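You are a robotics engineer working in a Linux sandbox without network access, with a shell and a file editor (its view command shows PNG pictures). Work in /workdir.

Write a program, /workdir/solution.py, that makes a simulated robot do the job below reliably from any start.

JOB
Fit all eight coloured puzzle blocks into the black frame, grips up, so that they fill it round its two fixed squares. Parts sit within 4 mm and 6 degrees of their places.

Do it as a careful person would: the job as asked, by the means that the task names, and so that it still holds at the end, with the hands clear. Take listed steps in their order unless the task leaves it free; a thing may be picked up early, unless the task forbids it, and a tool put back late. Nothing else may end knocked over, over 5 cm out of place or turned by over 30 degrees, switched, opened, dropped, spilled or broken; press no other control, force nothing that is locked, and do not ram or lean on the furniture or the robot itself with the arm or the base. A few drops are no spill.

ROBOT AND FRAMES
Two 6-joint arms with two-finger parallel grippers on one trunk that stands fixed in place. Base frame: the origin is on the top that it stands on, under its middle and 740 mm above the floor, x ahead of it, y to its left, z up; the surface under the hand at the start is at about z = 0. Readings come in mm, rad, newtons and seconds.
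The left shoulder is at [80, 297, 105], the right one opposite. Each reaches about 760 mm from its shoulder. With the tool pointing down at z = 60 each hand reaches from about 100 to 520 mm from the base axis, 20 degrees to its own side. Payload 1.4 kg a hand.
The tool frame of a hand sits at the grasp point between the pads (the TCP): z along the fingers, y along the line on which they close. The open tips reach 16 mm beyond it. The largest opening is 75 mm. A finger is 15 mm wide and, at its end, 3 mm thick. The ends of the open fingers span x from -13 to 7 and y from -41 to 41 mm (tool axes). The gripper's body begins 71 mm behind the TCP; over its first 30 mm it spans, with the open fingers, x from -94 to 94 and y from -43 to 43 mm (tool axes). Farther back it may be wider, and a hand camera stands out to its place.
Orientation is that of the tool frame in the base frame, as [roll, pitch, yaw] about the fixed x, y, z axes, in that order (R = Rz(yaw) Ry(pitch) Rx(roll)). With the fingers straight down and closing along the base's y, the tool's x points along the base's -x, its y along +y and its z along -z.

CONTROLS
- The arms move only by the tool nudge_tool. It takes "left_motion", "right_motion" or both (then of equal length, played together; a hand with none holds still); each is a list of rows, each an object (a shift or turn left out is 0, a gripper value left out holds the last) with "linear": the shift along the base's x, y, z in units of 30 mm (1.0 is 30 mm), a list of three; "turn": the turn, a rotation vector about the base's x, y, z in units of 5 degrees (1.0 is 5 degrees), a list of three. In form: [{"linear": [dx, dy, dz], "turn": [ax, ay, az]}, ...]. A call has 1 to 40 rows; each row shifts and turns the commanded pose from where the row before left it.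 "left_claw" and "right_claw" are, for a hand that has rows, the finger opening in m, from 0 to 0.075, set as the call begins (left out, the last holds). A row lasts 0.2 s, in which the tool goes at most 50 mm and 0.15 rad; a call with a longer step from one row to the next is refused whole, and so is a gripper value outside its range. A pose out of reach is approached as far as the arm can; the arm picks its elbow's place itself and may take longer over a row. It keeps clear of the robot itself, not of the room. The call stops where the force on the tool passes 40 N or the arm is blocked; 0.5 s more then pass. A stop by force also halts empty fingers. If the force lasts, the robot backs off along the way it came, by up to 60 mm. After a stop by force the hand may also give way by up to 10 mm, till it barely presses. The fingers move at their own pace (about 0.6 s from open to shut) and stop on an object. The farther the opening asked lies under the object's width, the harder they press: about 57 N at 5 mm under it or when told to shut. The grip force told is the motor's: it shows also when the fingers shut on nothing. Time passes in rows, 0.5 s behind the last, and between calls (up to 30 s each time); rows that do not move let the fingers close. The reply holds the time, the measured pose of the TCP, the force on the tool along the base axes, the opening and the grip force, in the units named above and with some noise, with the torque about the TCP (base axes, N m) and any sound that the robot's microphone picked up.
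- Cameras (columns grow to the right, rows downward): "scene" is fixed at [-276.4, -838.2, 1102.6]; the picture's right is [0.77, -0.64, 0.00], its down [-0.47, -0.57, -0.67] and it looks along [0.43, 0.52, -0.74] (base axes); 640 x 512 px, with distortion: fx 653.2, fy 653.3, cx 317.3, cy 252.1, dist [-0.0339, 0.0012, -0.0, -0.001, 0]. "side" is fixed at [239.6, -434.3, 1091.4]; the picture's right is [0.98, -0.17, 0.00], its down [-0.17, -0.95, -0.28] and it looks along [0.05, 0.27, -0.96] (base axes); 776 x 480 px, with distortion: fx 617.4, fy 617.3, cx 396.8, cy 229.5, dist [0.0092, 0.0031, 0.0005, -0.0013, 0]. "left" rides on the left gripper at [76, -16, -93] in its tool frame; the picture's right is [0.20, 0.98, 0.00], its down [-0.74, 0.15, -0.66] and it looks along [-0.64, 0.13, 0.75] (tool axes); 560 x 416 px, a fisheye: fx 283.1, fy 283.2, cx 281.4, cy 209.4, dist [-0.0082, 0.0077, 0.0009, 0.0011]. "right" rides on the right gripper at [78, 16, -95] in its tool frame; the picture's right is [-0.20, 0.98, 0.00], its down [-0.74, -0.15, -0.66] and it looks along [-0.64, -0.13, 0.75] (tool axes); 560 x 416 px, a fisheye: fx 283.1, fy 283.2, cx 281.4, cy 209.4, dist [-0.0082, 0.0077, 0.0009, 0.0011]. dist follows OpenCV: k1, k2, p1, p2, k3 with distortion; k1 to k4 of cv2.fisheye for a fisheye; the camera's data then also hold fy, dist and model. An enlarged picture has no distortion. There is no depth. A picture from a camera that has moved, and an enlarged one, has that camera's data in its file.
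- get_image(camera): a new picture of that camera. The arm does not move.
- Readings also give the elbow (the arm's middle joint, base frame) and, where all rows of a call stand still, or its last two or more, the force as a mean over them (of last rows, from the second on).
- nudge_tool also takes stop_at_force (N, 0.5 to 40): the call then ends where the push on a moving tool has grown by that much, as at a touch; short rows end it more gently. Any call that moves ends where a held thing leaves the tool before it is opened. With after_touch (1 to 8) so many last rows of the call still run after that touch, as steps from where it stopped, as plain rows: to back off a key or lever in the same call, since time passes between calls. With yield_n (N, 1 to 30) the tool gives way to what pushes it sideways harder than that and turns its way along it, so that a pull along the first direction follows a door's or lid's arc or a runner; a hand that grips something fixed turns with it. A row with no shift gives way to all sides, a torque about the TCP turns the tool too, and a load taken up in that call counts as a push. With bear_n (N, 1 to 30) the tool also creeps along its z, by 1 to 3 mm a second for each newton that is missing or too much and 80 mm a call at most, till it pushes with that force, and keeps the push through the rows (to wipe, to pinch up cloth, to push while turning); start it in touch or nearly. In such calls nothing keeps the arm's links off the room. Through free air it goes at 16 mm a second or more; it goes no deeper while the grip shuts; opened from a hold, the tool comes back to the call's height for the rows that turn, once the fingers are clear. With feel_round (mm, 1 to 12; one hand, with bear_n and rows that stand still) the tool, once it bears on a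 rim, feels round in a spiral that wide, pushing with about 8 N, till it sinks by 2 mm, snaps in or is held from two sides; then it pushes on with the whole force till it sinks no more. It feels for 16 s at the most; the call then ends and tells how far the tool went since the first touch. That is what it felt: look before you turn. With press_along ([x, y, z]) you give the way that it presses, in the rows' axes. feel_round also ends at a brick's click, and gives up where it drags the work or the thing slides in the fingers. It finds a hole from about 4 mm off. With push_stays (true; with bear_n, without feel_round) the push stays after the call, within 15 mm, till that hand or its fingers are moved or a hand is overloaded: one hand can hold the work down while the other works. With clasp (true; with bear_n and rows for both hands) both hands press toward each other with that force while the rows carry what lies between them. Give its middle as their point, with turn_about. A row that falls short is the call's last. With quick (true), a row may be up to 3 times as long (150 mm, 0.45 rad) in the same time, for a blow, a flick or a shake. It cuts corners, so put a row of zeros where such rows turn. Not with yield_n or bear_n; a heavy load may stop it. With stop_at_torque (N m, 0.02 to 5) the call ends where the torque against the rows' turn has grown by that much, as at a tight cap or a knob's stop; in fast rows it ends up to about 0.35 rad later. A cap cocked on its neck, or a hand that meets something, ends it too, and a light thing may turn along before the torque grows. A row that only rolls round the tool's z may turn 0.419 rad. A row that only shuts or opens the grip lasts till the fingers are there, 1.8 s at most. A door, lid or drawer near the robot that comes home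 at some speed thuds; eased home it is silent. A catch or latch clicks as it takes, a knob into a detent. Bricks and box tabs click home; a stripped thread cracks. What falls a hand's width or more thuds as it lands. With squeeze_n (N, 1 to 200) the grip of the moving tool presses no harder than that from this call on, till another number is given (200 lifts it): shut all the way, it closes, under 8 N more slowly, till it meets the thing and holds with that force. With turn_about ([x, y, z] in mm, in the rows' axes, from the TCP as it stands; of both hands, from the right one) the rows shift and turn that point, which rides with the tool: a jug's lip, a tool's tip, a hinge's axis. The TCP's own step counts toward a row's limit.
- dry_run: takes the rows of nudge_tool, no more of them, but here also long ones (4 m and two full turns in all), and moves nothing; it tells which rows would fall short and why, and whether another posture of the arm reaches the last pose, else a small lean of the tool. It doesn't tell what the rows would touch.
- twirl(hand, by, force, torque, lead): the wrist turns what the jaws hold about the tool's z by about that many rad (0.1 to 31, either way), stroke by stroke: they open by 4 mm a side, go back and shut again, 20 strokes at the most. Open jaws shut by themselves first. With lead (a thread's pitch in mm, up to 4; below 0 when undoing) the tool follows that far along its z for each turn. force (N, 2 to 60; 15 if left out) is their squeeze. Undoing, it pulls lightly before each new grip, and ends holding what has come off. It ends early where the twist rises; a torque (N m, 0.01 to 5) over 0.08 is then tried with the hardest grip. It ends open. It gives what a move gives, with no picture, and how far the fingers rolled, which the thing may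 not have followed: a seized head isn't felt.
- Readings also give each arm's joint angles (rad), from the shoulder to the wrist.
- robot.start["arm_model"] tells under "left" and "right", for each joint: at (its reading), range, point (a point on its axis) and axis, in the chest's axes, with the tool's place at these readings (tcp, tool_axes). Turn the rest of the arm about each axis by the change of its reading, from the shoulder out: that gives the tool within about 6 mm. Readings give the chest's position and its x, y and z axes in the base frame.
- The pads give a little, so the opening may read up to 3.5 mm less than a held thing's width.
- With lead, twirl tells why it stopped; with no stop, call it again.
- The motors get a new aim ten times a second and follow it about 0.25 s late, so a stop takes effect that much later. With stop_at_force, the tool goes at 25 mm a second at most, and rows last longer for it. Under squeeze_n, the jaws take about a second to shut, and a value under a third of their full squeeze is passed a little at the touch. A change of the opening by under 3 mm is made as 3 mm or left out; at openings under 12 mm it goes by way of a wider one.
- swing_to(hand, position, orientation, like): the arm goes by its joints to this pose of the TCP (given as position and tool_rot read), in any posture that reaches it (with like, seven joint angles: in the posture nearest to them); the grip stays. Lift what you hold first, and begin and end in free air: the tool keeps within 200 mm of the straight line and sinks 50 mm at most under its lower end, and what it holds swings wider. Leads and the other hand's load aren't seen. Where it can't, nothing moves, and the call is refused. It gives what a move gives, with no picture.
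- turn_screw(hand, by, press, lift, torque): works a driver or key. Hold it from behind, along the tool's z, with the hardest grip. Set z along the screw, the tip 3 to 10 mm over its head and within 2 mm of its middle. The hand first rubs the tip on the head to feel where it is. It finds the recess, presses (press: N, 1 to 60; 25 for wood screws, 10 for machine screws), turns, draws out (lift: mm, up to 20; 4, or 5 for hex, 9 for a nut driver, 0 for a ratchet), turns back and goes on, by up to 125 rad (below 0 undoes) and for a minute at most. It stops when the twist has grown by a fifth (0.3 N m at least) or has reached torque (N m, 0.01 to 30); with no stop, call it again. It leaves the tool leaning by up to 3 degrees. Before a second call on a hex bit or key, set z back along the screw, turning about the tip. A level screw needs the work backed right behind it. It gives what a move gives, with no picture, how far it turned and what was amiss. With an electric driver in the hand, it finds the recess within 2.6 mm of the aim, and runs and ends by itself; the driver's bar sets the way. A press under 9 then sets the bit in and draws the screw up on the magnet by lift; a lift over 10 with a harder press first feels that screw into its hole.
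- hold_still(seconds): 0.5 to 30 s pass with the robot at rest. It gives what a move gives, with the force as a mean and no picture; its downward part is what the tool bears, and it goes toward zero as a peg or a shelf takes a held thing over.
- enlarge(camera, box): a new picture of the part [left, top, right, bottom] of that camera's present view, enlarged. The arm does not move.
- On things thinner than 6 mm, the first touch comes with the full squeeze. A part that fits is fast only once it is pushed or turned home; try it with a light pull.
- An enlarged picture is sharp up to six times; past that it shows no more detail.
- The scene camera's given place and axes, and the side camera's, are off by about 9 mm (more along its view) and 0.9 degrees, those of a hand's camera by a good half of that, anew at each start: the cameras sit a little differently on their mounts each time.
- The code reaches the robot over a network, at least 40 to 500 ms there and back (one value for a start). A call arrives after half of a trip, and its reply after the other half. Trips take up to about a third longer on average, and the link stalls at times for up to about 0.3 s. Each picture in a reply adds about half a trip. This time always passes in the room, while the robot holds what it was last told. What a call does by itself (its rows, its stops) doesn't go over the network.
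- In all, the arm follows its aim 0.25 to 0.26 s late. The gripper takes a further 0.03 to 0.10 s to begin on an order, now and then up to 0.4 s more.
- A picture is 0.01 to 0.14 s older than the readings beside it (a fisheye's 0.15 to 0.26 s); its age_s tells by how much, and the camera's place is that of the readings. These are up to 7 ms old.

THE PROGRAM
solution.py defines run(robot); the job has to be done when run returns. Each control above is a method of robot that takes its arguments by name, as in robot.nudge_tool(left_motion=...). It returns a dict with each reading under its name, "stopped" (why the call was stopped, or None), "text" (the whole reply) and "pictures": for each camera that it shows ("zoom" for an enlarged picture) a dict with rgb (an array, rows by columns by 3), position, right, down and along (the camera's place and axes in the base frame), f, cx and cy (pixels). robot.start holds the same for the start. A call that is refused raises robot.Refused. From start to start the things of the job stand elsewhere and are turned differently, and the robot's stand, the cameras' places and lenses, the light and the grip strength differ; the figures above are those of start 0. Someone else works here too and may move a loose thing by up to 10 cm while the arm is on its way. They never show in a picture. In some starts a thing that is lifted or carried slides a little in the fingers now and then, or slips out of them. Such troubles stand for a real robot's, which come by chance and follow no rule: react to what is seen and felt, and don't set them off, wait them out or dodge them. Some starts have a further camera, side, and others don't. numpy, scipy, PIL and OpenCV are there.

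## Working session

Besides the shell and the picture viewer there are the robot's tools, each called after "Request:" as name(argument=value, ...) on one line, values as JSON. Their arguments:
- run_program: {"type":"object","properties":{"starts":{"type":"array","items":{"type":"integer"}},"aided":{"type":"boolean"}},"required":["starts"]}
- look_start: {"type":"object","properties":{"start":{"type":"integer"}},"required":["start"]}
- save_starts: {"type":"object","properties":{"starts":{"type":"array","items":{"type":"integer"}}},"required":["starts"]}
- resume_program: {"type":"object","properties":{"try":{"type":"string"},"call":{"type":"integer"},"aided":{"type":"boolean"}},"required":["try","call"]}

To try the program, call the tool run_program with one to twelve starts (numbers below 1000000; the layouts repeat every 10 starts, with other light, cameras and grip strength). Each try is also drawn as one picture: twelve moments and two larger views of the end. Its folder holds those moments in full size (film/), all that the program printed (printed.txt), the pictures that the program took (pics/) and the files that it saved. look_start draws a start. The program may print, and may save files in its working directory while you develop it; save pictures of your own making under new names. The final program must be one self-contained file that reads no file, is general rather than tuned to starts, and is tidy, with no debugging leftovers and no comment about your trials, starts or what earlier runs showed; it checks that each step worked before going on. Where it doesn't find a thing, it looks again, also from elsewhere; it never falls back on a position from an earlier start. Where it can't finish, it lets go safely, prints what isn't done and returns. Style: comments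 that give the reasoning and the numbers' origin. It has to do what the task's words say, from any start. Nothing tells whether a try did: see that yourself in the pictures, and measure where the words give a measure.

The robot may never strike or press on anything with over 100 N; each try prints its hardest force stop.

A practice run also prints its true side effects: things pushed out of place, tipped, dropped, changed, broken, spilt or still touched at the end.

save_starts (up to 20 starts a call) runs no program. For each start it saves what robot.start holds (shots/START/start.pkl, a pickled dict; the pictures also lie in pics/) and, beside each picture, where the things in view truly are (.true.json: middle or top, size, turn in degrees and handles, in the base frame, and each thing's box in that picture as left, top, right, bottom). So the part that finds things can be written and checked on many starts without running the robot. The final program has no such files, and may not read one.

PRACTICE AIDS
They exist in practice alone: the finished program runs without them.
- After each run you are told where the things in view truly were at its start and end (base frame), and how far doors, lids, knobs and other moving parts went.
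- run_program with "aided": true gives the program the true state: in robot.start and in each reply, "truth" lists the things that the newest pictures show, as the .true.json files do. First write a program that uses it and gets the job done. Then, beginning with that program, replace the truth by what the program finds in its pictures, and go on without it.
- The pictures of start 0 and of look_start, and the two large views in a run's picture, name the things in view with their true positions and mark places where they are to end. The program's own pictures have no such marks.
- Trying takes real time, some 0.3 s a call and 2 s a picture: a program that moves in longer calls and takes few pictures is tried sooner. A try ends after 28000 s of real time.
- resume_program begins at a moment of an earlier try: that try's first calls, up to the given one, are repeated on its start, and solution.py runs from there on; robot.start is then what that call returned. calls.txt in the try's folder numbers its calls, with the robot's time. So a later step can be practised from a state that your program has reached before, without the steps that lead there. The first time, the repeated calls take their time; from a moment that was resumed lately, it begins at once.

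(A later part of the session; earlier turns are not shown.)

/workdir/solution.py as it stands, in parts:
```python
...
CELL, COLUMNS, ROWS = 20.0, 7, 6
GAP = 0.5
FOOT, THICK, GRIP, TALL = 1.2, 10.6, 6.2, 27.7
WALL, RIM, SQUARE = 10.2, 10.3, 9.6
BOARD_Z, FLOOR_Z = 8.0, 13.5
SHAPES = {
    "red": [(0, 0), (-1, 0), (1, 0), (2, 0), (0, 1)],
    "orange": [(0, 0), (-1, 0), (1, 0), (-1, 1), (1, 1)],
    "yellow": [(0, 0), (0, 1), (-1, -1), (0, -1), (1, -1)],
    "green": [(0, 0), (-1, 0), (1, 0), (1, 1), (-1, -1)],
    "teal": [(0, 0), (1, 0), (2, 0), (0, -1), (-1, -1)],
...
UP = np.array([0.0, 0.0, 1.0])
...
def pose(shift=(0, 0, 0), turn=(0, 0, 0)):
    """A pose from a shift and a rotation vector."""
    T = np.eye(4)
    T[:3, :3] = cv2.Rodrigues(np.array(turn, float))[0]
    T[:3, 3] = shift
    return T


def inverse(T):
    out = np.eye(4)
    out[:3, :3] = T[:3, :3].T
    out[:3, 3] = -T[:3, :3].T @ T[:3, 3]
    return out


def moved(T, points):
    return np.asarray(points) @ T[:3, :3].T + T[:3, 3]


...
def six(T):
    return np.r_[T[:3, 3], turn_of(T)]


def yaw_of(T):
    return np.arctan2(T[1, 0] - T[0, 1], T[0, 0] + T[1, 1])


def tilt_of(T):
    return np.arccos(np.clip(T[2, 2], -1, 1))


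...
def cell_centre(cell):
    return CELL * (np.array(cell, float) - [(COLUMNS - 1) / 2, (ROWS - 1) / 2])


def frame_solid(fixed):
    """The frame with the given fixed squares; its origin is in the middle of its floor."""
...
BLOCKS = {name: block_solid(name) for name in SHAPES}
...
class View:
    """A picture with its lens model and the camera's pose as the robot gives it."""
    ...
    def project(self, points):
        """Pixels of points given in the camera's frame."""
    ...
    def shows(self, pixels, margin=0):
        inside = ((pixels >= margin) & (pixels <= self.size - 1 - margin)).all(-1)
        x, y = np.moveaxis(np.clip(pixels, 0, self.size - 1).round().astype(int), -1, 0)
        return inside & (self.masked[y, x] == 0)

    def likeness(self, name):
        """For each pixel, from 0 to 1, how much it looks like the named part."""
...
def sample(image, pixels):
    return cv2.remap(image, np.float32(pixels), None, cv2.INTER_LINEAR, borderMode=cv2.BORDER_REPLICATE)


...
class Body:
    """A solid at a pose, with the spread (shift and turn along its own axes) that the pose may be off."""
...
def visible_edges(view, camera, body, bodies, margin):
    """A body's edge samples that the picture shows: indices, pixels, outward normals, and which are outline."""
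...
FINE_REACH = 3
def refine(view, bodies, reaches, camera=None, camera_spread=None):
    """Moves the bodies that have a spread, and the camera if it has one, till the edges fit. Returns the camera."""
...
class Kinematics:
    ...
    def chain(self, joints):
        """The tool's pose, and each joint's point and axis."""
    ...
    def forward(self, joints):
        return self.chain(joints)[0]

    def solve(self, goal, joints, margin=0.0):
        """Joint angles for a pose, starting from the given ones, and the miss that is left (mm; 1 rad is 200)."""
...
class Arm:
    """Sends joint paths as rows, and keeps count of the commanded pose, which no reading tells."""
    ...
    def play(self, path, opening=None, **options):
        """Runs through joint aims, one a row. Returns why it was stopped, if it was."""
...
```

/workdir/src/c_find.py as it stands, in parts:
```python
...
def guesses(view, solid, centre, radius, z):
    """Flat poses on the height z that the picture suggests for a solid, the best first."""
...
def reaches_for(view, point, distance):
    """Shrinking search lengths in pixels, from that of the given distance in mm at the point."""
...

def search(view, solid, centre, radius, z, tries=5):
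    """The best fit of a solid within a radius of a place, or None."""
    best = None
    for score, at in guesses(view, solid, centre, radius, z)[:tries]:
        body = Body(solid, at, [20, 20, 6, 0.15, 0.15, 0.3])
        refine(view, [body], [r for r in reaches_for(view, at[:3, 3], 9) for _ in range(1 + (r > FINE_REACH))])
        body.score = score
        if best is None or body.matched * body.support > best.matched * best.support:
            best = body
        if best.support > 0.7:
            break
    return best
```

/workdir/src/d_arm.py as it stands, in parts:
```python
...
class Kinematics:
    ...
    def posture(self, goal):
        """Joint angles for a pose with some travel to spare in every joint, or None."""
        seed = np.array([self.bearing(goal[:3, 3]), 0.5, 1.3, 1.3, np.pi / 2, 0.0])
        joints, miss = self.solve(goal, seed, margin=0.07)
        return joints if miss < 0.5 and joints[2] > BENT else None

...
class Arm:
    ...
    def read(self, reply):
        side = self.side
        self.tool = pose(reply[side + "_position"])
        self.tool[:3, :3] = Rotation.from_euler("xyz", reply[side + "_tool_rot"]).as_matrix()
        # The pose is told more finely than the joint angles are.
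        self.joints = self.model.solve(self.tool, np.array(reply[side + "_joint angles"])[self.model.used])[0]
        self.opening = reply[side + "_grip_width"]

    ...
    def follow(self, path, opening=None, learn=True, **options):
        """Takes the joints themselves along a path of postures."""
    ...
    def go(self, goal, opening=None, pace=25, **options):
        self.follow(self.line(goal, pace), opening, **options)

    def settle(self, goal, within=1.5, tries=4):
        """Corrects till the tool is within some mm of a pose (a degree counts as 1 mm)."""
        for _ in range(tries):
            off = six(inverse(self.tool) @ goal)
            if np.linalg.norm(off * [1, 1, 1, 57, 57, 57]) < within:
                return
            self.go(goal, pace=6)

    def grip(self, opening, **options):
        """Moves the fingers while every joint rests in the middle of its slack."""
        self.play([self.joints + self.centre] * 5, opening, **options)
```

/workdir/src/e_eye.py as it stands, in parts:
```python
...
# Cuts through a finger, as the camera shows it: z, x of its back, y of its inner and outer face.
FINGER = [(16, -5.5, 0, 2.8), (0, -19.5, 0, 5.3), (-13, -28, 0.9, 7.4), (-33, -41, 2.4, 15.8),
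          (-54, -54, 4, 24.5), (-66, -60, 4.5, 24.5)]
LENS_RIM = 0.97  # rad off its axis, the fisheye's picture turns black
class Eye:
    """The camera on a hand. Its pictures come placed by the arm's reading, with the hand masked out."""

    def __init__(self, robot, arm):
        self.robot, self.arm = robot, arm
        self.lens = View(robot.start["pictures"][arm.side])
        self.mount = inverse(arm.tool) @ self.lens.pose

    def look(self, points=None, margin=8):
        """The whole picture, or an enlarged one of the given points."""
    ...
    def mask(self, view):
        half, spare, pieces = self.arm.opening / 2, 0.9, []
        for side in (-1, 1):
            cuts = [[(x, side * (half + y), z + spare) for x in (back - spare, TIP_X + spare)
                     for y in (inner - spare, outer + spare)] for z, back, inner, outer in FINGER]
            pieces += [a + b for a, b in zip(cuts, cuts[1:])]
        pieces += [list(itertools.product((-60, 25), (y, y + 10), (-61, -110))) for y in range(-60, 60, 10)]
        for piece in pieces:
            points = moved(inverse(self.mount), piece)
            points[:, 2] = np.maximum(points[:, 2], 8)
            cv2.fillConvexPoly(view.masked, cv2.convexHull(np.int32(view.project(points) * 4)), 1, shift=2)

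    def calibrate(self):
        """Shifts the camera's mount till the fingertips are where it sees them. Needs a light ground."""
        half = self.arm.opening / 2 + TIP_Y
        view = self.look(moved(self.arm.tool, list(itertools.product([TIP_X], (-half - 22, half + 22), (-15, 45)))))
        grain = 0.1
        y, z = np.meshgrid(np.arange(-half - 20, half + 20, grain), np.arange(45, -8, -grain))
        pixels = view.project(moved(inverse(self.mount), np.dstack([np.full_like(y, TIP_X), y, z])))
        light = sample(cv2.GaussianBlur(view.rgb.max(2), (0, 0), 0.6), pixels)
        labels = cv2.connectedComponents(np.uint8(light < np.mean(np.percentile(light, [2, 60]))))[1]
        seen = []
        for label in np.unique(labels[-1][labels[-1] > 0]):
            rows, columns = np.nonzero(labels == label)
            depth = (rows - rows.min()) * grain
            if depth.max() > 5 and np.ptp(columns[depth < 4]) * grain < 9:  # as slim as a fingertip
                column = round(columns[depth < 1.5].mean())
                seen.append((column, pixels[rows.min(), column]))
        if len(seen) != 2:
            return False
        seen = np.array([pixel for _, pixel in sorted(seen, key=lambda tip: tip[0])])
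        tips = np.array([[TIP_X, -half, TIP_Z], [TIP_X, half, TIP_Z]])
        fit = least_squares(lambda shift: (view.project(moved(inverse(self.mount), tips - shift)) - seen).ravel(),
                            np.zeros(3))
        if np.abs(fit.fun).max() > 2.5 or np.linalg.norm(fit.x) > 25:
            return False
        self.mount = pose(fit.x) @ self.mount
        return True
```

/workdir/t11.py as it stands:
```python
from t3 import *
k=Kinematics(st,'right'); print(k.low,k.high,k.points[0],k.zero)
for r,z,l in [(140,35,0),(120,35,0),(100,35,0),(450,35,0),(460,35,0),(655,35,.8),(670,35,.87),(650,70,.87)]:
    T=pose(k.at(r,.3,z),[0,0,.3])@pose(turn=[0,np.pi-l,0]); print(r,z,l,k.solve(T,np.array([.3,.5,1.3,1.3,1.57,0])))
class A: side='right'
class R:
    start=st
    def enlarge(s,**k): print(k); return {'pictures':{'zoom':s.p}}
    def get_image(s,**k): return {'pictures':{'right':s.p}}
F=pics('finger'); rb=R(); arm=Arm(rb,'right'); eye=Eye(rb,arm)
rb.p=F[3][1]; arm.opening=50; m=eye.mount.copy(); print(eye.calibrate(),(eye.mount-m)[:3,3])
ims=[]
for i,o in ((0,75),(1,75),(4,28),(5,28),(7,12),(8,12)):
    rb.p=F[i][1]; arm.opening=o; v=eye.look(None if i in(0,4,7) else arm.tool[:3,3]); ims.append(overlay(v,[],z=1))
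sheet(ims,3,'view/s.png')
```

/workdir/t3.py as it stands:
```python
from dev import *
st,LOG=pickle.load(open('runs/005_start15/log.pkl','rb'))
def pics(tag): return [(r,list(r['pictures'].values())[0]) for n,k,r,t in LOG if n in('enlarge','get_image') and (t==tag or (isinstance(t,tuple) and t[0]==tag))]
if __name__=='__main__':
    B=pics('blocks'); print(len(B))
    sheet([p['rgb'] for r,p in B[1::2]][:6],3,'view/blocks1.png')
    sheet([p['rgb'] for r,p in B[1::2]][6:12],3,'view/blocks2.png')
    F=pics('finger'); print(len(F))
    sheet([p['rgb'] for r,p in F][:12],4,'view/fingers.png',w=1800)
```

View /workdir/view/s.png

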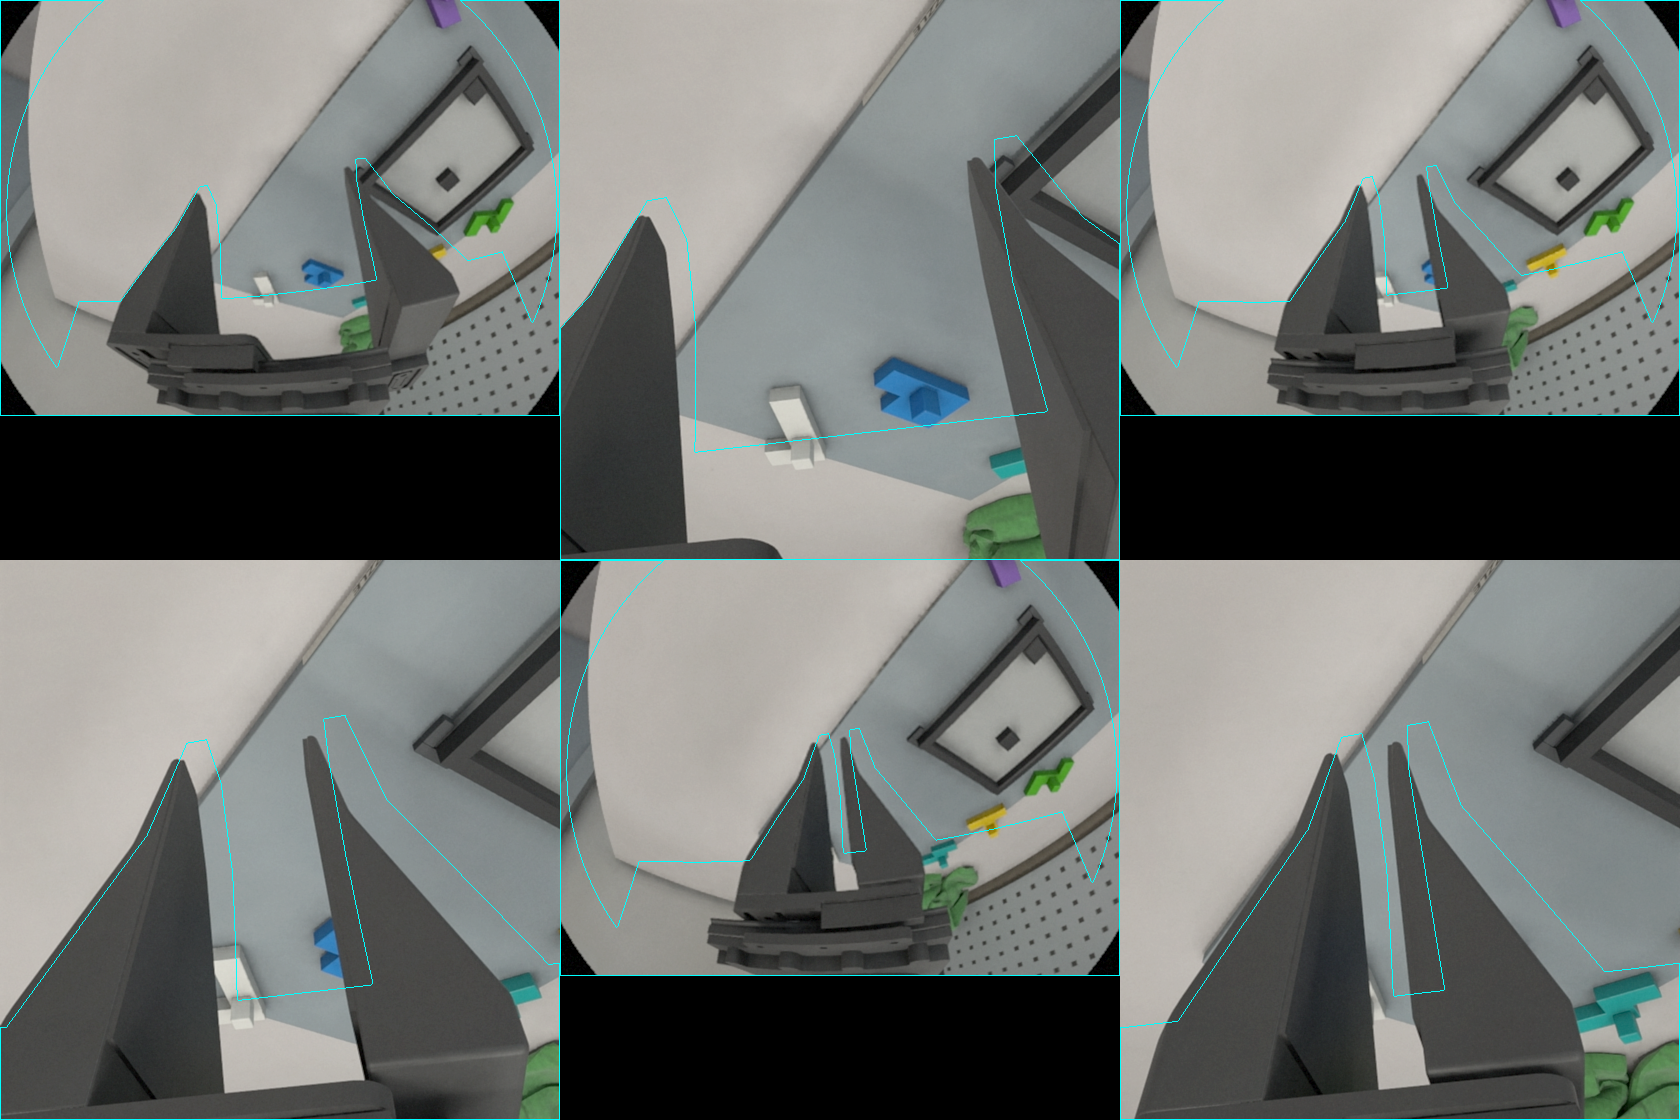

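```bash
cd /workdir; python - <<'E'
s=open('src/e_eye.py').read()
s=s.replace("itertools.product((-60, 25), (y, y + 10), (-61, -110))) for y in range(-60, 60, 10)]","itertools.product((-60, 9), (y, y + 10), (-61, -110))) for y in range(-60, 60, 10)]")
open('src/e_eye.py','w').write(s)
E
sed 's/        if len(seen) != 2:/        print(seen); cv2.imwrite("view\/c.png",np.hstack([light,labels*60]))\n&/' src/e_eye.py > /tmp/e.py; sed -i 's/^F=pics/exec(open("\/tmp\/e.py").read())\nF=pics/' t11.py; python t11.py | tail -5
```

```text
[(553, array([299.567, 104.492])), (924, array([474.599, 126.11 ])), (664, array([357.247, 166.7  ])), (166, array([132.384, 206.727]))]
False [0. 0. 0.]
{'camera': 'right', 'box': [273, 196, 333, 256]}
{'camera': 'right', 'box': [273, 196, 333, 256]}
{'camera': 'right', 'box': [273, 196, 333, 256]}[ WARN:0@0.784] global loadsave.cpp:1063 imwrite_ Unsupported depth image for selected encoder is fallbacked to CV_8U.
```

View /workdir/view/c.png

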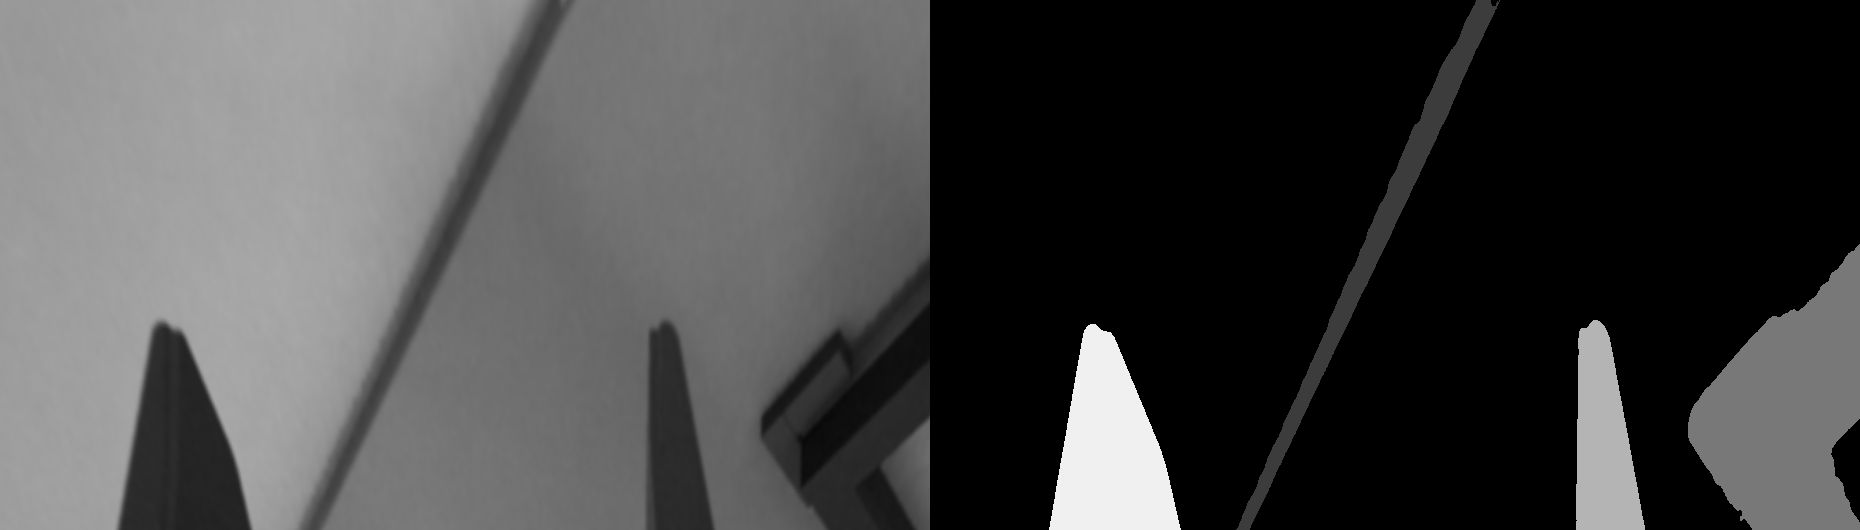

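```bash
cd /workdir; python - <<'E'
s=open('src/e_eye.py').read()
s=s.replace("for label in np.unique(labels[-1][labels[-1] > 0]):","for label in set(labels[-1]) - {0, *labels[0], *labels[:, 0], *labels[:, -1]}:")
open('src/e_eye.py','w').write(s)
E
sed -i '/tmp\/e.py/d' t11.py; python t11.py | tail -4
cat > src/f_plan.py <<'E'


# ---------------------------------------------------------------- the puzzle
def turned(cells, quarters):
    for _ in range(quarters % 4):
        cells = [(-y, x) for x, y in cells]
    return cells


def exact_cover(free, names):
    """For each block its grip's cell, quarter turns and cells, so that together they fill the free cells."""
    if not names:
        return None if free else {}
    first = min(free)
    for name, quarters in itertools.product(names, range(4)):
        shape = turned(SHAPES[name], quarters)
        x, y = np.subtract(first, min(shape))
        cells = {(x + dx, y + dy) for dx, dy in shape}
        rest = exact_cover(free - cells, [n for n in names if n != name]) if cells <= free else None
        if rest is not None:
            return {name: ((x, y), quarters, cells), **rest}
    return None


class Puzzle:
    """The places of the blocks in the frame, and the room that is left between them."""

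    def __init__(self, fixed, cover):
        self.solid = frame_solid(fixed)
        self.places = {name: pose([*cell_centre(cell), 0], quarters * np.pi / 2 * UP)
                       for name, (cell, quarters, _) in cover.items()}
        self.middles = {name: cell_centre(list(cells)).mean(0) for name, (_, _, cells) in cover.items()}
        owners = {cell: name for name, (_, _, cells) in cover.items() for cell in cells}
        # One row for each end of each cell side on a block's outline: the block, its neighbour, where, which way.
        self.joins = [(name, owners.get((x + dx, y + dy)), cell_centre((x + dx / 2 + end * dy, y + dy / 2 + end * dx)), (dx, dy))
                      for (x, y), name in owners.items() for dx, dy in ((1, 0), (0, 1), (-1, 0), (0, -1))
                      for end in (-0.47, 0.47) if owners.get((x + dx, y + dy)) != name]

    def offset(self, name, at):
        """How far a block is from its place: x and y of its middle, and its turn."""
        shift, middle = at @ inverse(self.places[name]), np.r_[self.middles[name], 0]
        return np.r_[(moved(shift, middle) - middle)[:2], yaw_of(shift)]

    def shifted(self, name, offset, z):
        middle = np.r_[self.middles[name], 0]
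        return pose(middle + [*offset[:2], z], offset[2] * UP) @ pose(-middle) @ self.places[name]

    def gaps(self, offsets):
        """The gap in mm at each join, for the given offsets of all blocks."""
        def shift(name, point):
            if name is None:
                return np.zeros(2)
            (x, y), offset = point - self.middles[name], offsets[name]
            return offset[:2] + offset[2] * np.array([-y, x])
        return np.array([2 * GAP + (shift(other, point) - shift(name, point)) @ way
                         for name, other, point, way in self.joins])

    def best_offset(self, name, placed):
        """The offset that leaves the most room for this block and for those still to come."""
        known = {other: self.offset(other, at) for other, at in placed.items() if other != name}
        free = [other for other in self.places if other not in known]
        scale = np.tile([1, 1, 1 / 30], len(free))

        def gaps(x):
            return self.gaps({**known, **dict(zip(free, (x * scale).reshape(-1, 3)))})
        base = gaps(0 * scale)
        slopes = np.array([gaps(x) - base for x in np.eye(len(scale))]).T
        x = least_squares(lambda x: np.exp(np.minimum(-(base + slopes @ x) / 0.8, 20)), 0 * scale).x
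        return (x * scale).reshape(-1, 3)[free.index(name)]

    def room(self, name, at, placed):
        """The narrowest gap between a block and the frame or the placed blocks."""
        offsets = {other: np.zeros(3) for other in self.places}
        offsets.update({other: self.offset(other, T) for other, T in {**placed, name: at}.items()})
        counts = [own == name and (other is None or other in placed) for own, other, _, _ in self.joins]
        return self.gaps(offsets)[counts].min(initial=2 * GAP)


# ---------------------------------------------------------------- holding a block
PAD = np.array([-1.0, 0.0, 9.5])  # the middle of the pads' last 13 mm, in the tool's frame


def pointing(place, heading, lean):
    """A tool pose with the fingers down, leaning toward the heading; the camera trails them."""
    return pose(place, heading * UP) @ pose(turn=(0, np.pi - lean, 0))


def hold_pose(heading, lean):
    """The tool's pose in the frame of a block whose grip it holds, the tips 3.5 mm over the block's body."""
    height = THICK + 3.5 + 6.5 * (np.cos(lean) + np.sin(abs(lean)))
    return pointing(height * UP, heading, lean) @ pose(-PAD)


def backed(tool, distance):
    return tool @ pose(-distance * UP)
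E
cat > src/g_job.py <<'E'


# ---------------------------------------------------------------- the job
WIDE, AJAR = 75, 32  # mm: the fingers' opening to look between them, and to pass over a grip
CARRY = 52  # mm over the board: a carried block's underside clears the grips in the frame by 18 mm
LOOSE = [8, 8, 8, 0.06, 0.06, 0.06]  # how far a reading may be off after a long move (mm, rad)
NEAR = [3, 3, 3, 0.02, 0.02, 0.02]  # and after a short one
RESTING = [0.3, 0.3, 0.02, 0.0005, 0.0005, 0.008]  # how far a placed block may have been nudged


class Setback(Exception):
    """A step did not work; the block has to be looked for afresh."""


def note(*words):
    pass


class Job:
    def __init__(self, robot):
        self.robot = robot
        self.arm = Arm(robot, "right")
        self.model = self.arm.model
        self.eye = Eye(robot, self.arm)
        self.site = self.puzzle = None  # the frame's pose as the arm's readings place it, and its layout
        self.loose, self.placed = {}, {}  # blocks' poses: in the base frame, and in the frame's
        self.held = None  # the held block's pose in the tool's frame

    # ------------------------------------------------------------ looking
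    def viewpoint(self, point, height, turn=0.0):
        """A pose from which the camera sees a point beyond or between the fingertips."""
        radius, bearing = self.model.radius(point), self.model.bearing(point)
        for lean, back in ((0, 0), (10, 20), (20, 45), (30, 70), (35, 100), (40, 140), (40, 220)):
            goal = pointing(self.model.at(max(radius - back, 130), bearing, height), bearing + turn, np.radians(lean))
            if self.model.posture(goal) is not None:
                return goal
        raise Setback("it is out of reach")

    def rounds(self):
        """Poses from which the hand's camera sees all that the arm can reach, high above the T-shirts."""
        for radius, bearings in ((330, (15, -20, 50, -55)), (170, (-20, 30, 70))):
            for bearing in np.radians(bearings):
                yield pointing(self.model.at(radius, bearing, 170), bearing, 0.1)

    def overviews(self):
        yield View(self.robot.get_image(camera="scene")["pictures"]["scene"])
        for goal in self.rounds():
            self.arm.go(goal, WIDE)
            yield self.eye.look()

    def hints(self, solid, z):
        """Rough places of a part, from one overview after another."""
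        for view in self.overviews():
            for _, at in guesses(view, solid, self.model.at(280, 0.3, 0), 500, z)[:3]:
                body = fit(view, solid, at)
                if body.support > 0.55 and body.seen > 30 and self.model.radius(body.at[:3, 3]) < 780:
                    yield body.at
                    break

    def close_look(self, solid, at, spread=NEAR):
        """Fits a part, known to a few mm, in an enlarged picture. Returns its pose, or None."""
        view = self.eye.look(moved(at, solid.corners), margin=6 + 2 * spread[0])
        body = Body(solid, at, np.multiply(spread, 2))
        refine(view, [body], reaches_for(view, at[:3, 3], 2 * spread[0]))
        note("close", view, [body], None)
        return body.at if body.support > 0.45 and body.seen > 15 else None

    def inspect(self, solid, at, height, turn=0.0):
        """Goes to look at a part that should be near a place. Returns its pose, or None."""
        self.arm.go(self.viewpoint(at[:3, 3], height, turn), WIDE)
        view = self.eye.look()
        body = search(view, solid, at[:3, 3], 100, FLOOR_Z if solid.name == "frame" else BOARD_Z)
        body = body if body and body.support > 0.5 else search(view, solid, at[:3, 3], 200, BOARD_Z)
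        note("inspect", view, [body] if body else [], None)
        return self.close_look(solid, body.at) if body and body.support > 0.4 else None

    def prepare(self):
        """Moves the idle arm aside, then finds where the hand's camera sits."""
        idle = Arm(self.robot, "left")
        place = idle.tool[:3, 3]
        idle.go(pose((200 - place[2]) * UP) @ idle.tool)
        bearing = max(idle.model.bearing(place), 0.6)
        idle.go(pointing(idle.model.at(250, bearing, 200), bearing, 0.2))
        self.arm.go(pose((150 - self.arm.tool[2, 3]) * UP) @ self.arm.tool, 50)
        for goal in [None, *self.rounds()]:
            if goal is not None:
                self.arm.go(goal, 50)
            self.arm.grip(50)
            if self.eye.calibrate():
                return
        raise Setback("the hand's camera does not show the fingertips")

    def read_puzzle(self):
        """Finds the frame and its two fixed squares, and works out where each block belongs."""
        bare = frame_solid([])
        grid = list(itertools.product(range(COLUMNS), range(ROWS)))
        tops = np.c_[cell_centre(grid), np.full(len(grid), SQUARE)]
        for hint in self.hints(bare, FLOOR_Z):
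            for turn in (0, 0.8, -0.8):
                at = self.inspect(bare, hint, 160, turn)
                if at is None:
                    break
                view = self.eye.look(moved(at, bare.corners))
                pixels = view.project(moved(inverse(view.pose) @ at, tops))
                dark = cv2.blur(view.likeness("frame"), (9, 9))
                dark = sample(dark, pixels[None])[0] * view.shows(pixels)
                fixed = [grid[i] for i in np.argsort(-dark)[:2]]
                cover = exact_cover(set(grid) - set(fixed), list(SHAPES)) if np.sort(dark)[-2] > 0.5 else None
                note("squares", fixed, np.sort(dark)[-4:])
                if cover:
                    self.site, self.puzzle = at, Puzzle(fixed, cover)
                    return
        raise Setback("the frame with its two fixed squares is not to be seen")

    def find(self, name):
        """Looks for a block where it was last seen, then everywhere."""
        solid = BLOCKS[name]
        last = [self.loose[name]] if name in self.loose else []
        for hint in itertools.chain(last, self.hints(solid, BOARD_Z)):
            for turn in (0, 0.7):
                at = self.inspect(solid, hint, 105, turn)
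                if at is not None:
                    self.loose[name] = at
                    return at
        self.loose.pop(name, None)
        raise Setback("it is not to be seen")

    # ------------------------------------------------------------ choosing a hold
    def strain(self, block, hold):
        """How awkward a hold is for the arm with the block at a pose; infinite where it cannot be had."""
        postures = [self.model.posture(T) for T in (block @ hold, self.raised(block @ hold, CARRY))]
        if any(joints is None for joints in postures):
            return np.inf
        return max(max(abs(joints[5]) - 1.6, 0) + max(0.75 - joints[2], 0) + max(joints[3] - 1.35, 0)
                   for joints in postures)

    def raised(self, tool, height):
        """A pose that much higher; a leaning hand draws back as it rises, or it would run out of reach."""
        if tool[2, 2] < -0.93:
            return pose(height * UP) @ tool
        return backed(tool, height / max(-tool[2, 2], 0.6))

    def direct_hold(self, name, block):
        """The best hold with which a block can be taken and then put in its place, or None."""
        place, best, cheapest = self.site @ self.puzzle.places[name], None, np.inf
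        middle = np.r_[np.mean(SHAPES[name], 0), 0]
        for lean, quarters in itertools.product(np.radians([0, 6, 12, 18]), range(4)):
            hold = hold_pose(quarters * np.pi / 2, lean)
            # The fingers hide what lies beyond them, so the block's bulk is best toward the camera.
            cost = 2 * lean - 0.2 * middle @ hold[:3, 0]
            for at in (block, place):
                cost += self.strain(at, hold) if cost < cheapest else np.inf
            if cost < cheapest:
                best, cheapest = hold, cost
        return best

    def clearance(self, name, points):
        """The least distance, seen from above, from some points to the frame and to other blocks."""
        points = np.reshape(points, (-1, 3))
        out = np.abs(moved(inverse(self.site), points)[:, :2]) - self.puzzle.solid.boxes.max((0, 1))[:2]
        least = np.linalg.norm(np.maximum(out, 0), axis=1).min()
        for other, at in self.loose.items():
            if other != name:
                cells = moved(at, np.c_[CELL * np.array(SHAPES[other]), np.zeros(5)])
                least = min(least, np.linalg.norm(points[:, None, :2] - cells[:, :2], axis=2).min() - 0.7 * CELL)
        return least

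    def camera_is_clear(self, name, tool):
        """A hand that leans far carries its camera low. The camera's case reaches 25 mm from its lens."""
        camera = (tool @ self.eye.mount)[:3, 3]
        return camera[2] > 80 or (camera[2] > 28 and self.clearance(name, camera) > 35)

    def rough_hold(self, name, block):
        """Any hold with which a block can be taken, if need be by its grip's corners."""
        holds = [(lean + 2 * abs(twist), hold_pose(quarters * np.pi / 2 + twist, lean))
                 for lean in np.radians(range(0, 53, 4)) for quarters in range(4)
                 for twist in np.radians([0, -15, 15, -30, 30, 45])]
        for _, hold in sorted(holds, key=lambda entry: entry[0]):
            if self.camera_is_clear(name, block @ hold) and self.strain(block, hold) < 0.35:
                return hold
        raise Setback("it is out of reach")

    def free_spot(self, name):
        """A flat pose on the board at which to set the held block down and take it afresh."""
        hold, spots = inverse(self.held), []
        cells = np.c_[CELL * np.array(SHAPES[name]), np.zeros(5)]
        here = (self.arm.tool @ self.held)[:3, 3]
        for x, y, yaw in itertools.product(range(-280, 281, 20), range(-90, 91, 20), np.radians(range(0, 360, 15))):
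            at = self.site @ pose([x, y, BOARD_Z - FLOOR_Z], yaw * UP)
            if abs(x) > 120 and 220 < self.model.radius(at[:3, 3]) < 450:
                askew = np.cos(yaw_of(at @ hold @ pose(turn=(0, np.pi, 0))) - self.model.bearing(at[:3, 3]))
                spots.append((np.linalg.norm(at[:3, 3] - here) - 60 * askew, at))
        spots.sort(key=lambda spot: spot[0])
        for room in (55, 35, 22):
            for _, at in spots:
                if (self.clearance(name, moved(at, cells)) > room and self.camera_is_clear(name, at @ hold)
                        and self.strain(at, hold) < 0.2 and self.direct_hold(name, at) is not None):
                    return at
        return None

    # ------------------------------------------------------------ taking and setting down
    def take(self, name, block, hold):
        """Closes in on a block's grip, looking again at each stage, and lifts it."""
        arm, solid = self.arm, BLOCKS[name]
        for distance, spread, within in ((35, LOOSE, 3), (0, NEAR, 1.5), (0, NEAR, 1.5), (0, NEAR, 2)):
            goal = backed(block @ hold, distance)
            arm.go(goal, AJAR, pace=15 if distance else 8)
            arm.settle(goal, within)
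            block = self.close_look(solid, block, spread)
            if block is None:
                raise Setback("it is no longer where it was")
            self.loose[name] = block
            off = six(inverse(backed(block @ hold, distance)) @ arm.tool)
            note("take", distance, off * [1, 1, 1, 57, 57, 57])
            if distance:
                arm.settle(backed(block @ hold, distance), 2)
            elif (np.abs(off) < [2, 2, 2, 0.05, 0.04, 0.025]).all():
                break
        self.held = inverse(arm.tool) @ block
        arm.grip(0)
        note("gripped", arm.opening)
        if not 8 < arm.opening < 20:
            raise Setback("the fingers missed its grip")
        arm.go(self.raised(arm.tool, CARRY), pace=12)
        self.check_hold(name)

    def check_hold(self, name):
        """Measures how the block sits in the fingers."""
        solid = BLOCKS[name]
        if self.arm.opening > 8:
            for spread in (NEAR, [5, 5, 5, 0.2, 0.2, 0.2]):
                at = self.close_look(solid, self.arm.tool @ self.held, spread)
                if at is not None:
                    note("held", six(inverse(self.held) @ inverse(self.arm.tool) @ at) * [1, 1, 1, 57, 57, 57])
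                    self.held = inverse(self.arm.tool) @ at
                    return
        raise Setback("it has left the fingers")

    def let_go(self):
        self.arm.grip(AJAR)
        self.held = None
        self.arm.go(self.raised(self.arm.tool, 45), pace=12)

    def set_down(self, name):
        """Puts the held block on a free spot, from which a better hold can be had."""
        spot = self.free_spot(name)
        if spot is None:
            raise Setback("there is no free spot to set it down")
        goal = spot @ inverse(self.held)
        self.loose[name] = spot
        self.arm.go(self.raised(goal, CARRY))
        self.arm.go(self.raised(goal, 14), pace=10)
        self.touch_down()
        self.loose[name] = self.arm.tool @ self.held
        self.let_go()

    def touch_down(self):
        """Lowers the held block in small steps till the arm's readings show that it follows no more."""
        arm, goal = self.arm, self.arm.tool
        for _ in range(14):
            goal = pose(-3 * UP) @ goal
            arm.go(goal, learn=False)
            note("down", arm.tool[2, 3], goal[2, 3])
            if arm.tool[2, 3] - goal[2, 3] > 7:
                return
        raise Setback("it found nothing to stand on")

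    # ------------------------------------------------------------ fitting
    def sight(self, name, spread, margin=12):
        """Fits the frame, the placed blocks and the held one in one picture. Returns the held one's pose."""
        arm, held = self.arm, self.held is not None
        place = self.puzzle.places[name]
        rim = np.array(list(itertools.product((-margin, margin), (-margin, margin), [0])))
        points = moved(place, BLOCKS[name].corners).reshape(-1, 1, 3) + rim
        points = moved(self.site, points.reshape(-1, 3))
        if held:
            points = np.r_[points, moved(arm.tool @ self.held, BLOCKS[name].corners).reshape(-1, 3)]
        view = self.eye.look(points, margin=4)
        camera = inverse(self.site) @ view.pose
        frame = Body(self.puzzle.solid, np.eye(4))
        others = {other: Body(BLOCKS[other], at) for other, at in self.placed.items()}
        own = [Body(BLOCKS[name], inverse(self.site) @ arm.tool @ self.held, [1, 1, 1, 0.03, 0.03, 0.03], True)] if held else []
        bodies = [frame, *others.values(), *own]
        reaches = reaches_for(view, self.site[:3, 3] + place[:3, 3], 2 * spread[0])
        camera = refine(view, bodies, reaches[:-3], camera, spread)
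        for body in others.values():
            body.spread = RESTING
        camera = refine(view, bodies, reaches[-3:], camera, spread)
        note("sight", view, bodies, camera)
        if sum(body.matched for body in bodies[:len(others) + 1]) < 0.4 * sum(body.seen for body in bodies[:len(others) + 1]):
            raise Setback("the frame is not where it was expected")
        self.site = view.pose @ inverse(camera)
        self.placed = {other: body.at if body.support > 0.5 else self.placed[other] for other, body in others.items()}
        if not held:
            return None
        if own[0].support < 0.45:
            self.check_hold(name)
        else:
            self.held = inverse(arm.tool) @ self.site @ own[0].at
        return self.block_in_frame()

    def block_in_frame(self, joints=None):
        return inverse(self.site) @ (self.arm.tool if joints is None else self.model.forward(joints)) @ self.held

    def slopes(self, name):
        """How the held block's x, y, turn and height change with each joint."""
        def state(joints):
            at = self.block_in_frame(joints)
            return np.r_[self.puzzle.offset(name, at), at[2, 3]]
        joints = self.arm.joints
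        return np.array([state(joints + 1e-4 * step) - state(joints) for step in np.eye(6)]).T * 1e4

    def trim(self, name, target, tries=10):
        """Brings the held block's x, y and turn to a target with the three light wrist joints alone."""
        arm, extra = self.arm, np.zeros(6)
        for _ in range(tries):
            off = target - self.puzzle.offset(name, self.block_in_frame())
            turn = np.r_[0, 0, 0, np.linalg.solve(self.slopes(name)[:3, 3:], off)]
            way = np.sign(turn) * (np.abs(turn) > [1, 1, 1, 0.001, 0.0012, 0.003])
            note("trim", off * [1, 1, 57], turn[3:] * 1000)
            if not way.any():
                break
            before = arm.joints
            extra *= extra * way > 0
            arm.play([before + arm.centre + way * (0.8 * arm.band + np.abs(turn)) + extra] * 2)
            extra += 0.002 * way * (np.abs(arm.joints - before) < 0.5 * np.abs(turn))
        arm.play([arm.joints + arm.centre])

    def bring(self, name, offset, z, within=1.5):
        goal = self.site @ self.puzzle.shifted(name, offset, z) @ inverse(self.held)
        self.arm.go(goal, pace=6)
        self.arm.settle(goal, within)

    def sink(self, name, depth):
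        """Lowers the block with the shoulder joint alone; friction holds the others still."""
        turn = np.eye(6)[1] * -depth / self.slopes(name)[3, 1]
        self.arm.follow([self.arm.joints + turn / 2, self.arm.joints + turn], learn=False)

    def fit_in(self, name):
        arm, puzzle = self.arm, self.puzzle
        arm.go(self.site @ puzzle.shifted(name, np.zeros(3), CARRY - 5) @ inverse(self.held))
        self.sight(name, LOOSE, margin=45)
        self.bring(name, np.zeros(3), TALL + 6)
        self.sight(name, NEAR, margin=30)
        for attempt in range(6):
            target = puzzle.best_offset(name, self.placed)
            self.bring(name, target, THICK + 3)
            for _ in range(5):
                at = self.sight(name, NEAR)
                target = puzzle.best_offset(name, self.placed)
                slopes = self.slopes(name)
                drift = slopes[:3, 1] / slopes[3, 1] * (THICK - 2 - at[2, 3])
                off = puzzle.offset(name, at) + drift - target
                note("gate", name, off * [1, 1, 57], at[2, 3], np.degrees(tilt_of(at)), target * [1, 1, 57],
                     puzzle.room(name, puzzle.shifted(name, target, 0), self.placed))
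                if (np.abs(off) < [0.35, 0.35, 0.007]).all():
                    break
                self.trim(name, target - drift)
            self.sink(name, at[2, 3] - THICK + 4)
            at = self.sight(name, NEAR)
            note("entered", puzzle.offset(name, at) * [1, 1, 57], at[2, 3], np.degrees(tilt_of(at)))
            if at[2, 3] < THICK - 2.2:
                break
        else:
            raise Setback("it does not go in")
        goal = self.site @ puzzle.shifted(name, target, -1) @ inverse(self.held)
        arm.go(goal, pace=3, learn=False)
        at = self.sight(name, NEAR)
        note("floor", puzzle.offset(name, at) * [1, 1, 57], at[2, 3], np.degrees(tilt_of(at)))
        self.trim(name, target, 5)
        at = self.sight(name, NEAR)
        note("trimmed", puzzle.offset(name, at) * [1, 1, 57], at[2, 3], np.degrees(tilt_of(at)))
        self.let_go()
        self.loose.pop(name)
        self.placed[name] = puzzle.shifted(name, puzzle.offset(name, at), 0)
        self.sight(name, NEAR, margin=30)
        self.sight(name, NEAR, margin=60)
        note("placed", *(f"{n[:3]} {puzzle.offset(n, T) * [1, 1, 57]}" for n, T in self.placed.items()))

    def do_block(self, name):
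        block = self.find(name)
        hold = self.direct_hold(name, block)
        note("block", name, six(block), hold is not None)
        if hold is None:
            self.take(name, block, self.rough_hold(name, block))
            self.set_down(name)
        else:
            self.take(name, block, hold)
            self.fit_in(name)

    def work(self):
        self.prepare()
        view = View(self.robot.start["pictures"]["scene"])
        for name, solid in BLOCKS.items():
            body = search(view, solid, self.model.at(280, 0.3, 0), 500, BOARD_Z)
            if body and body.support > 0.55:
                self.loose[name] = body.at
        self.read_puzzle()
        for _ in range(20):
            left = [name for name in BLOCKS if name not in self.placed]
            if not left:
                break
            name = min(left, key=lambda n: self.model.radius(self.loose[n][:3, 3]) if n in self.loose else 0)
            self.do_block(name)


def run(robot):
    Job(robot).work()
E
python - <<'E'
s=open('/workdir/src/c_find.py').read()
a=s.index('def search(')
s=s[:a]+'''def fit(view, solid, at):
    """Fits a solid from a flat guess; it may turn out to lie tilted."""
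    body = Body(solid, at, [20, 20, 6, 0.15, 0.15, 0.3])
    refine(view, [body], [r for r in reaches_for(view, at[:3, 3], 9) for _ in range(1 + (r > FINE_REACH))])
    return body


def search(view, solid, centre, radius, z):
    """The best fit of a solid within a radius of a place, or None."""
    best = None
    for _, at in guesses(view, solid, centre, radius, z)[:5]:
        body = fit(view, solid, at)
        if best is None or body.matched * body.support > best.matched * best.support:
            best = body
        if best.support > 0.7:
            break
    return best
'''
open('/workdir/src/c_find.py','w').write(s)
E
cat > debug.py <<'E'


import pickle, traceback, os, time
np.set_printoptions(precision=2,suppress=True,linewidth=190)
LOG=[]; NV=[0]
def overlay(view,bodies,camera=None,z=1.0,gamma=.7):
    camera=view.pose if camera is None else camera
    im=cv2.resize((255*(view.rgb/255)**gamma).astype(np.uint8),None,fx=z,fy=z,interpolation=cv2.INTER_CUBIC)
    m=cv2.resize(view.masked,im.shape[1::-1],interpolation=cv2.INTER_NEAREST)
    cv2.drawContours(im,cv2.findContours(m,cv2.RETR_LIST,cv2.CHAIN_APPROX_NONE)[0],-1,(0,255,255),1)
    for b in bodies:
        i,px,n,rim=visible_edges(view,camera,b,bodies,0)
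        for u,r in zip(px,rim): cv2.circle(im,tuple(int(round(x)) for x in (u+.5)*z-.5),1,(255,0,255) if r else (255,255,0),-1)
    return im
def note(*w):
    if len(w)>1 and isinstance(w[1],View):
        tag,v,B,cam=w; NV[0]+=1; os.makedirs('ov',exist_ok=True)
        cv2.imwrite(f'ov/{NV[0]:03d}.jpg',overlay(v,B,cam)[...,::-1])
        d={k:x for k,x in v.__dict__.items() if k!='maps'}; d['rgb']=cv2.imencode('.png',v.rgb.astype(np.uint8))[1]; d['masked']=cv2.imencode('.png',v.masked)[1]
        pickle.dump((tag,d,[(b.solid.name,b.at,b.expected,b.held,b.seen,b.matched) for b in B],cam),open(f'ov/{NV[0]:03d}.pkl','wb'))
        print(f'   [{NV[0]}]',tag,' '.join(f'{b.solid.name[:3]} {b.support:.2f}/{b.seen}' for b in B))
    else: print(*[f'{x:.2f}' if isinstance(x,float) else x for x in w])
class Logged:
    def __init__(s,robot): s.r=robot; s.start=robot.start; s.Refused=robot.Refused; s.n=0
    def __getattr__(s,n):
        def f(**kw):
            r=getattr(s.r,n)(**kw); s.n+=1
            LOG.append((n,kw,{k:v for k,v in r.items() if k not in('pictures','text')}))
            if r.get('stopped'): print('STOPPED',s.n,r['stopped'])
            if 'sound' in r['text'].lower() or 'heard' in r['text'].lower(): print('SOUND',s.n,[l for l in r['text'].splitlines() if 'sound' in l.lower() or 'heard' in l.lower()])
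            return r
        return f
_run=run
def run(robot):
    try: _run(Logged(robot))
    except Exception: traceback.print_exc(file=__import__('sys').stdout)
    finally: pickle.dump(LOG,open('log.pkl','wb'))
E
cat > build.sh <<'E'
cd /workdir; cat src/[a-y]_*.py debug.py > solution.py
E
sh build.sh; python -c "import solution"
```

```text
True [ 4.576  6.371 -3.599]
{'camera': 'right', 'box': [261, 201, 321, 261]}
{'camera': 'right', 'box': [261, 201, 321, 261]}
{'camera': 'right', 'box': [261, 201, 321, 261]}
```

View /workdir/view/s.png

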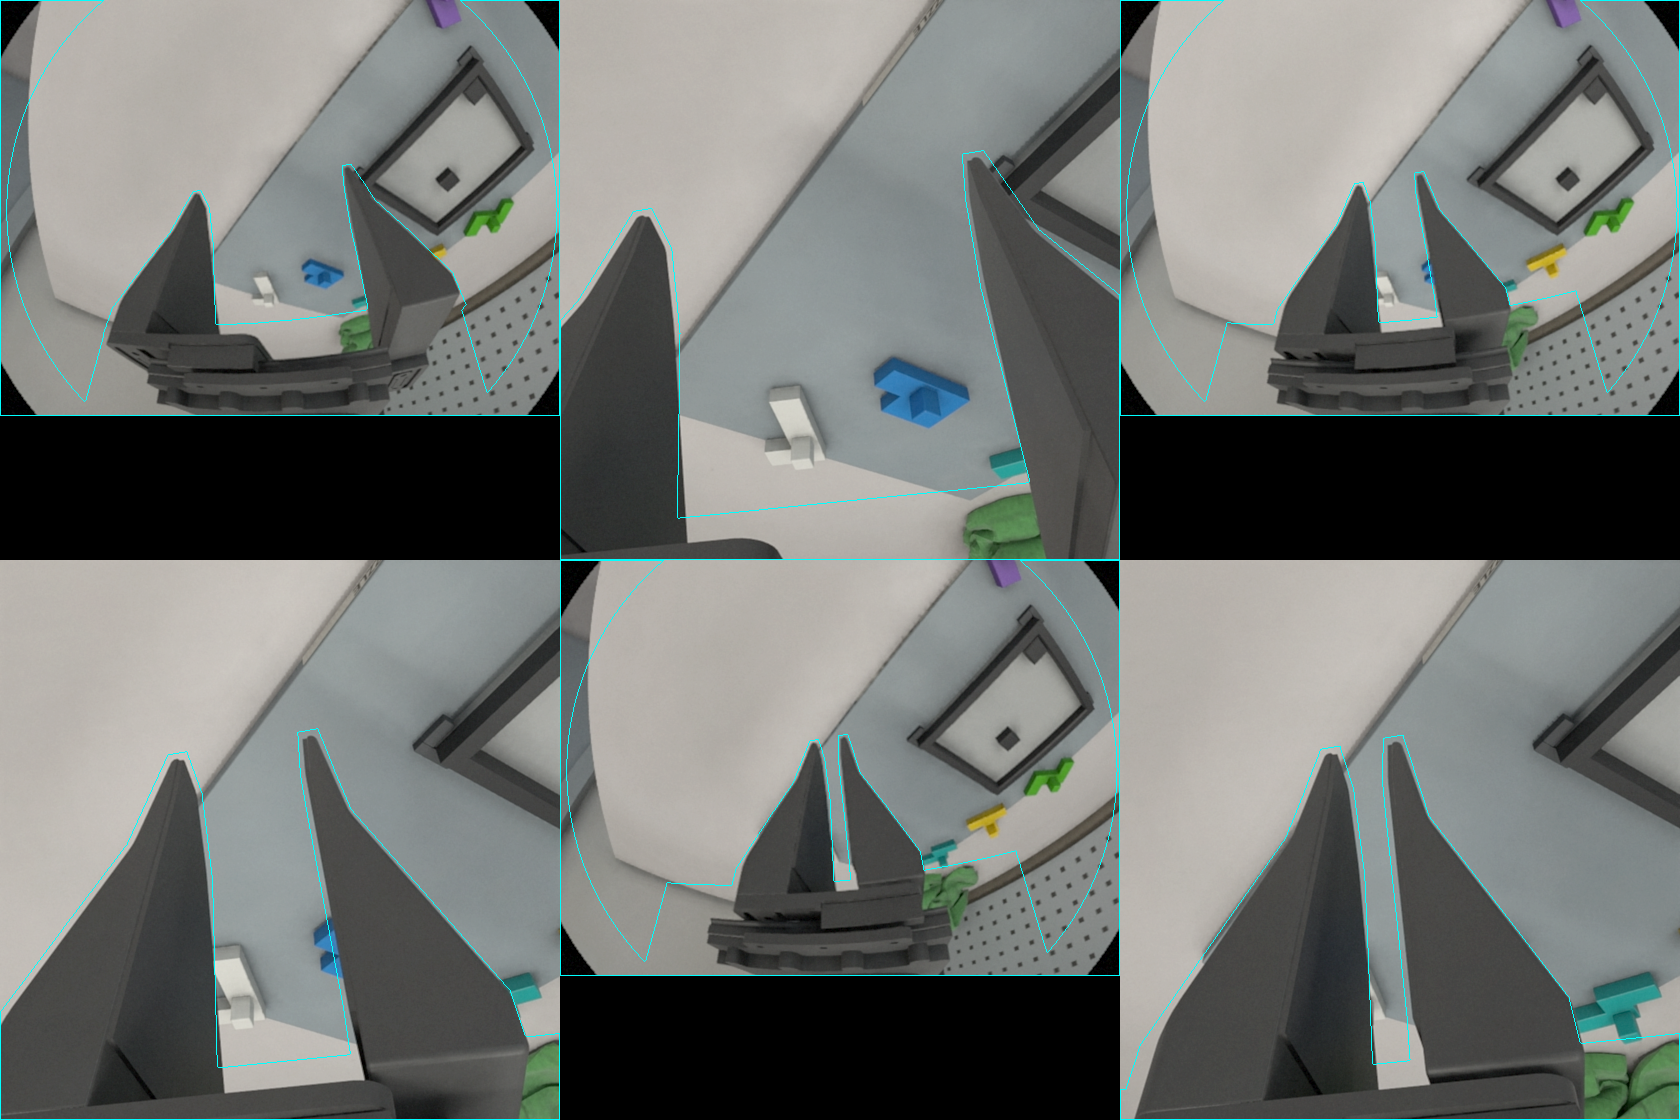

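```bash
cd /workdir; python - <<'E'
s=open('src/e_eye.py').read()
s=s.replace("(0, -19.5, 0, 5.3), (-13, -28, 0.9, 7.4), (-33, -41, 2.4, 15.8),","(0, -20, 0, 5.3), (-13, -30, 0.7, 7.4), (-33, -45, 2, 15.8),").replace("(-54, -54, 4, 24.5), (-66, -60, 4.5, 24.5)]","(-54, -60, 3.5, 24.5), (-66, -66, 4, 24.5)]")
open('src/e_eye.py','w').write(s)
E
sh build.sh
```

```text
(no output)
```

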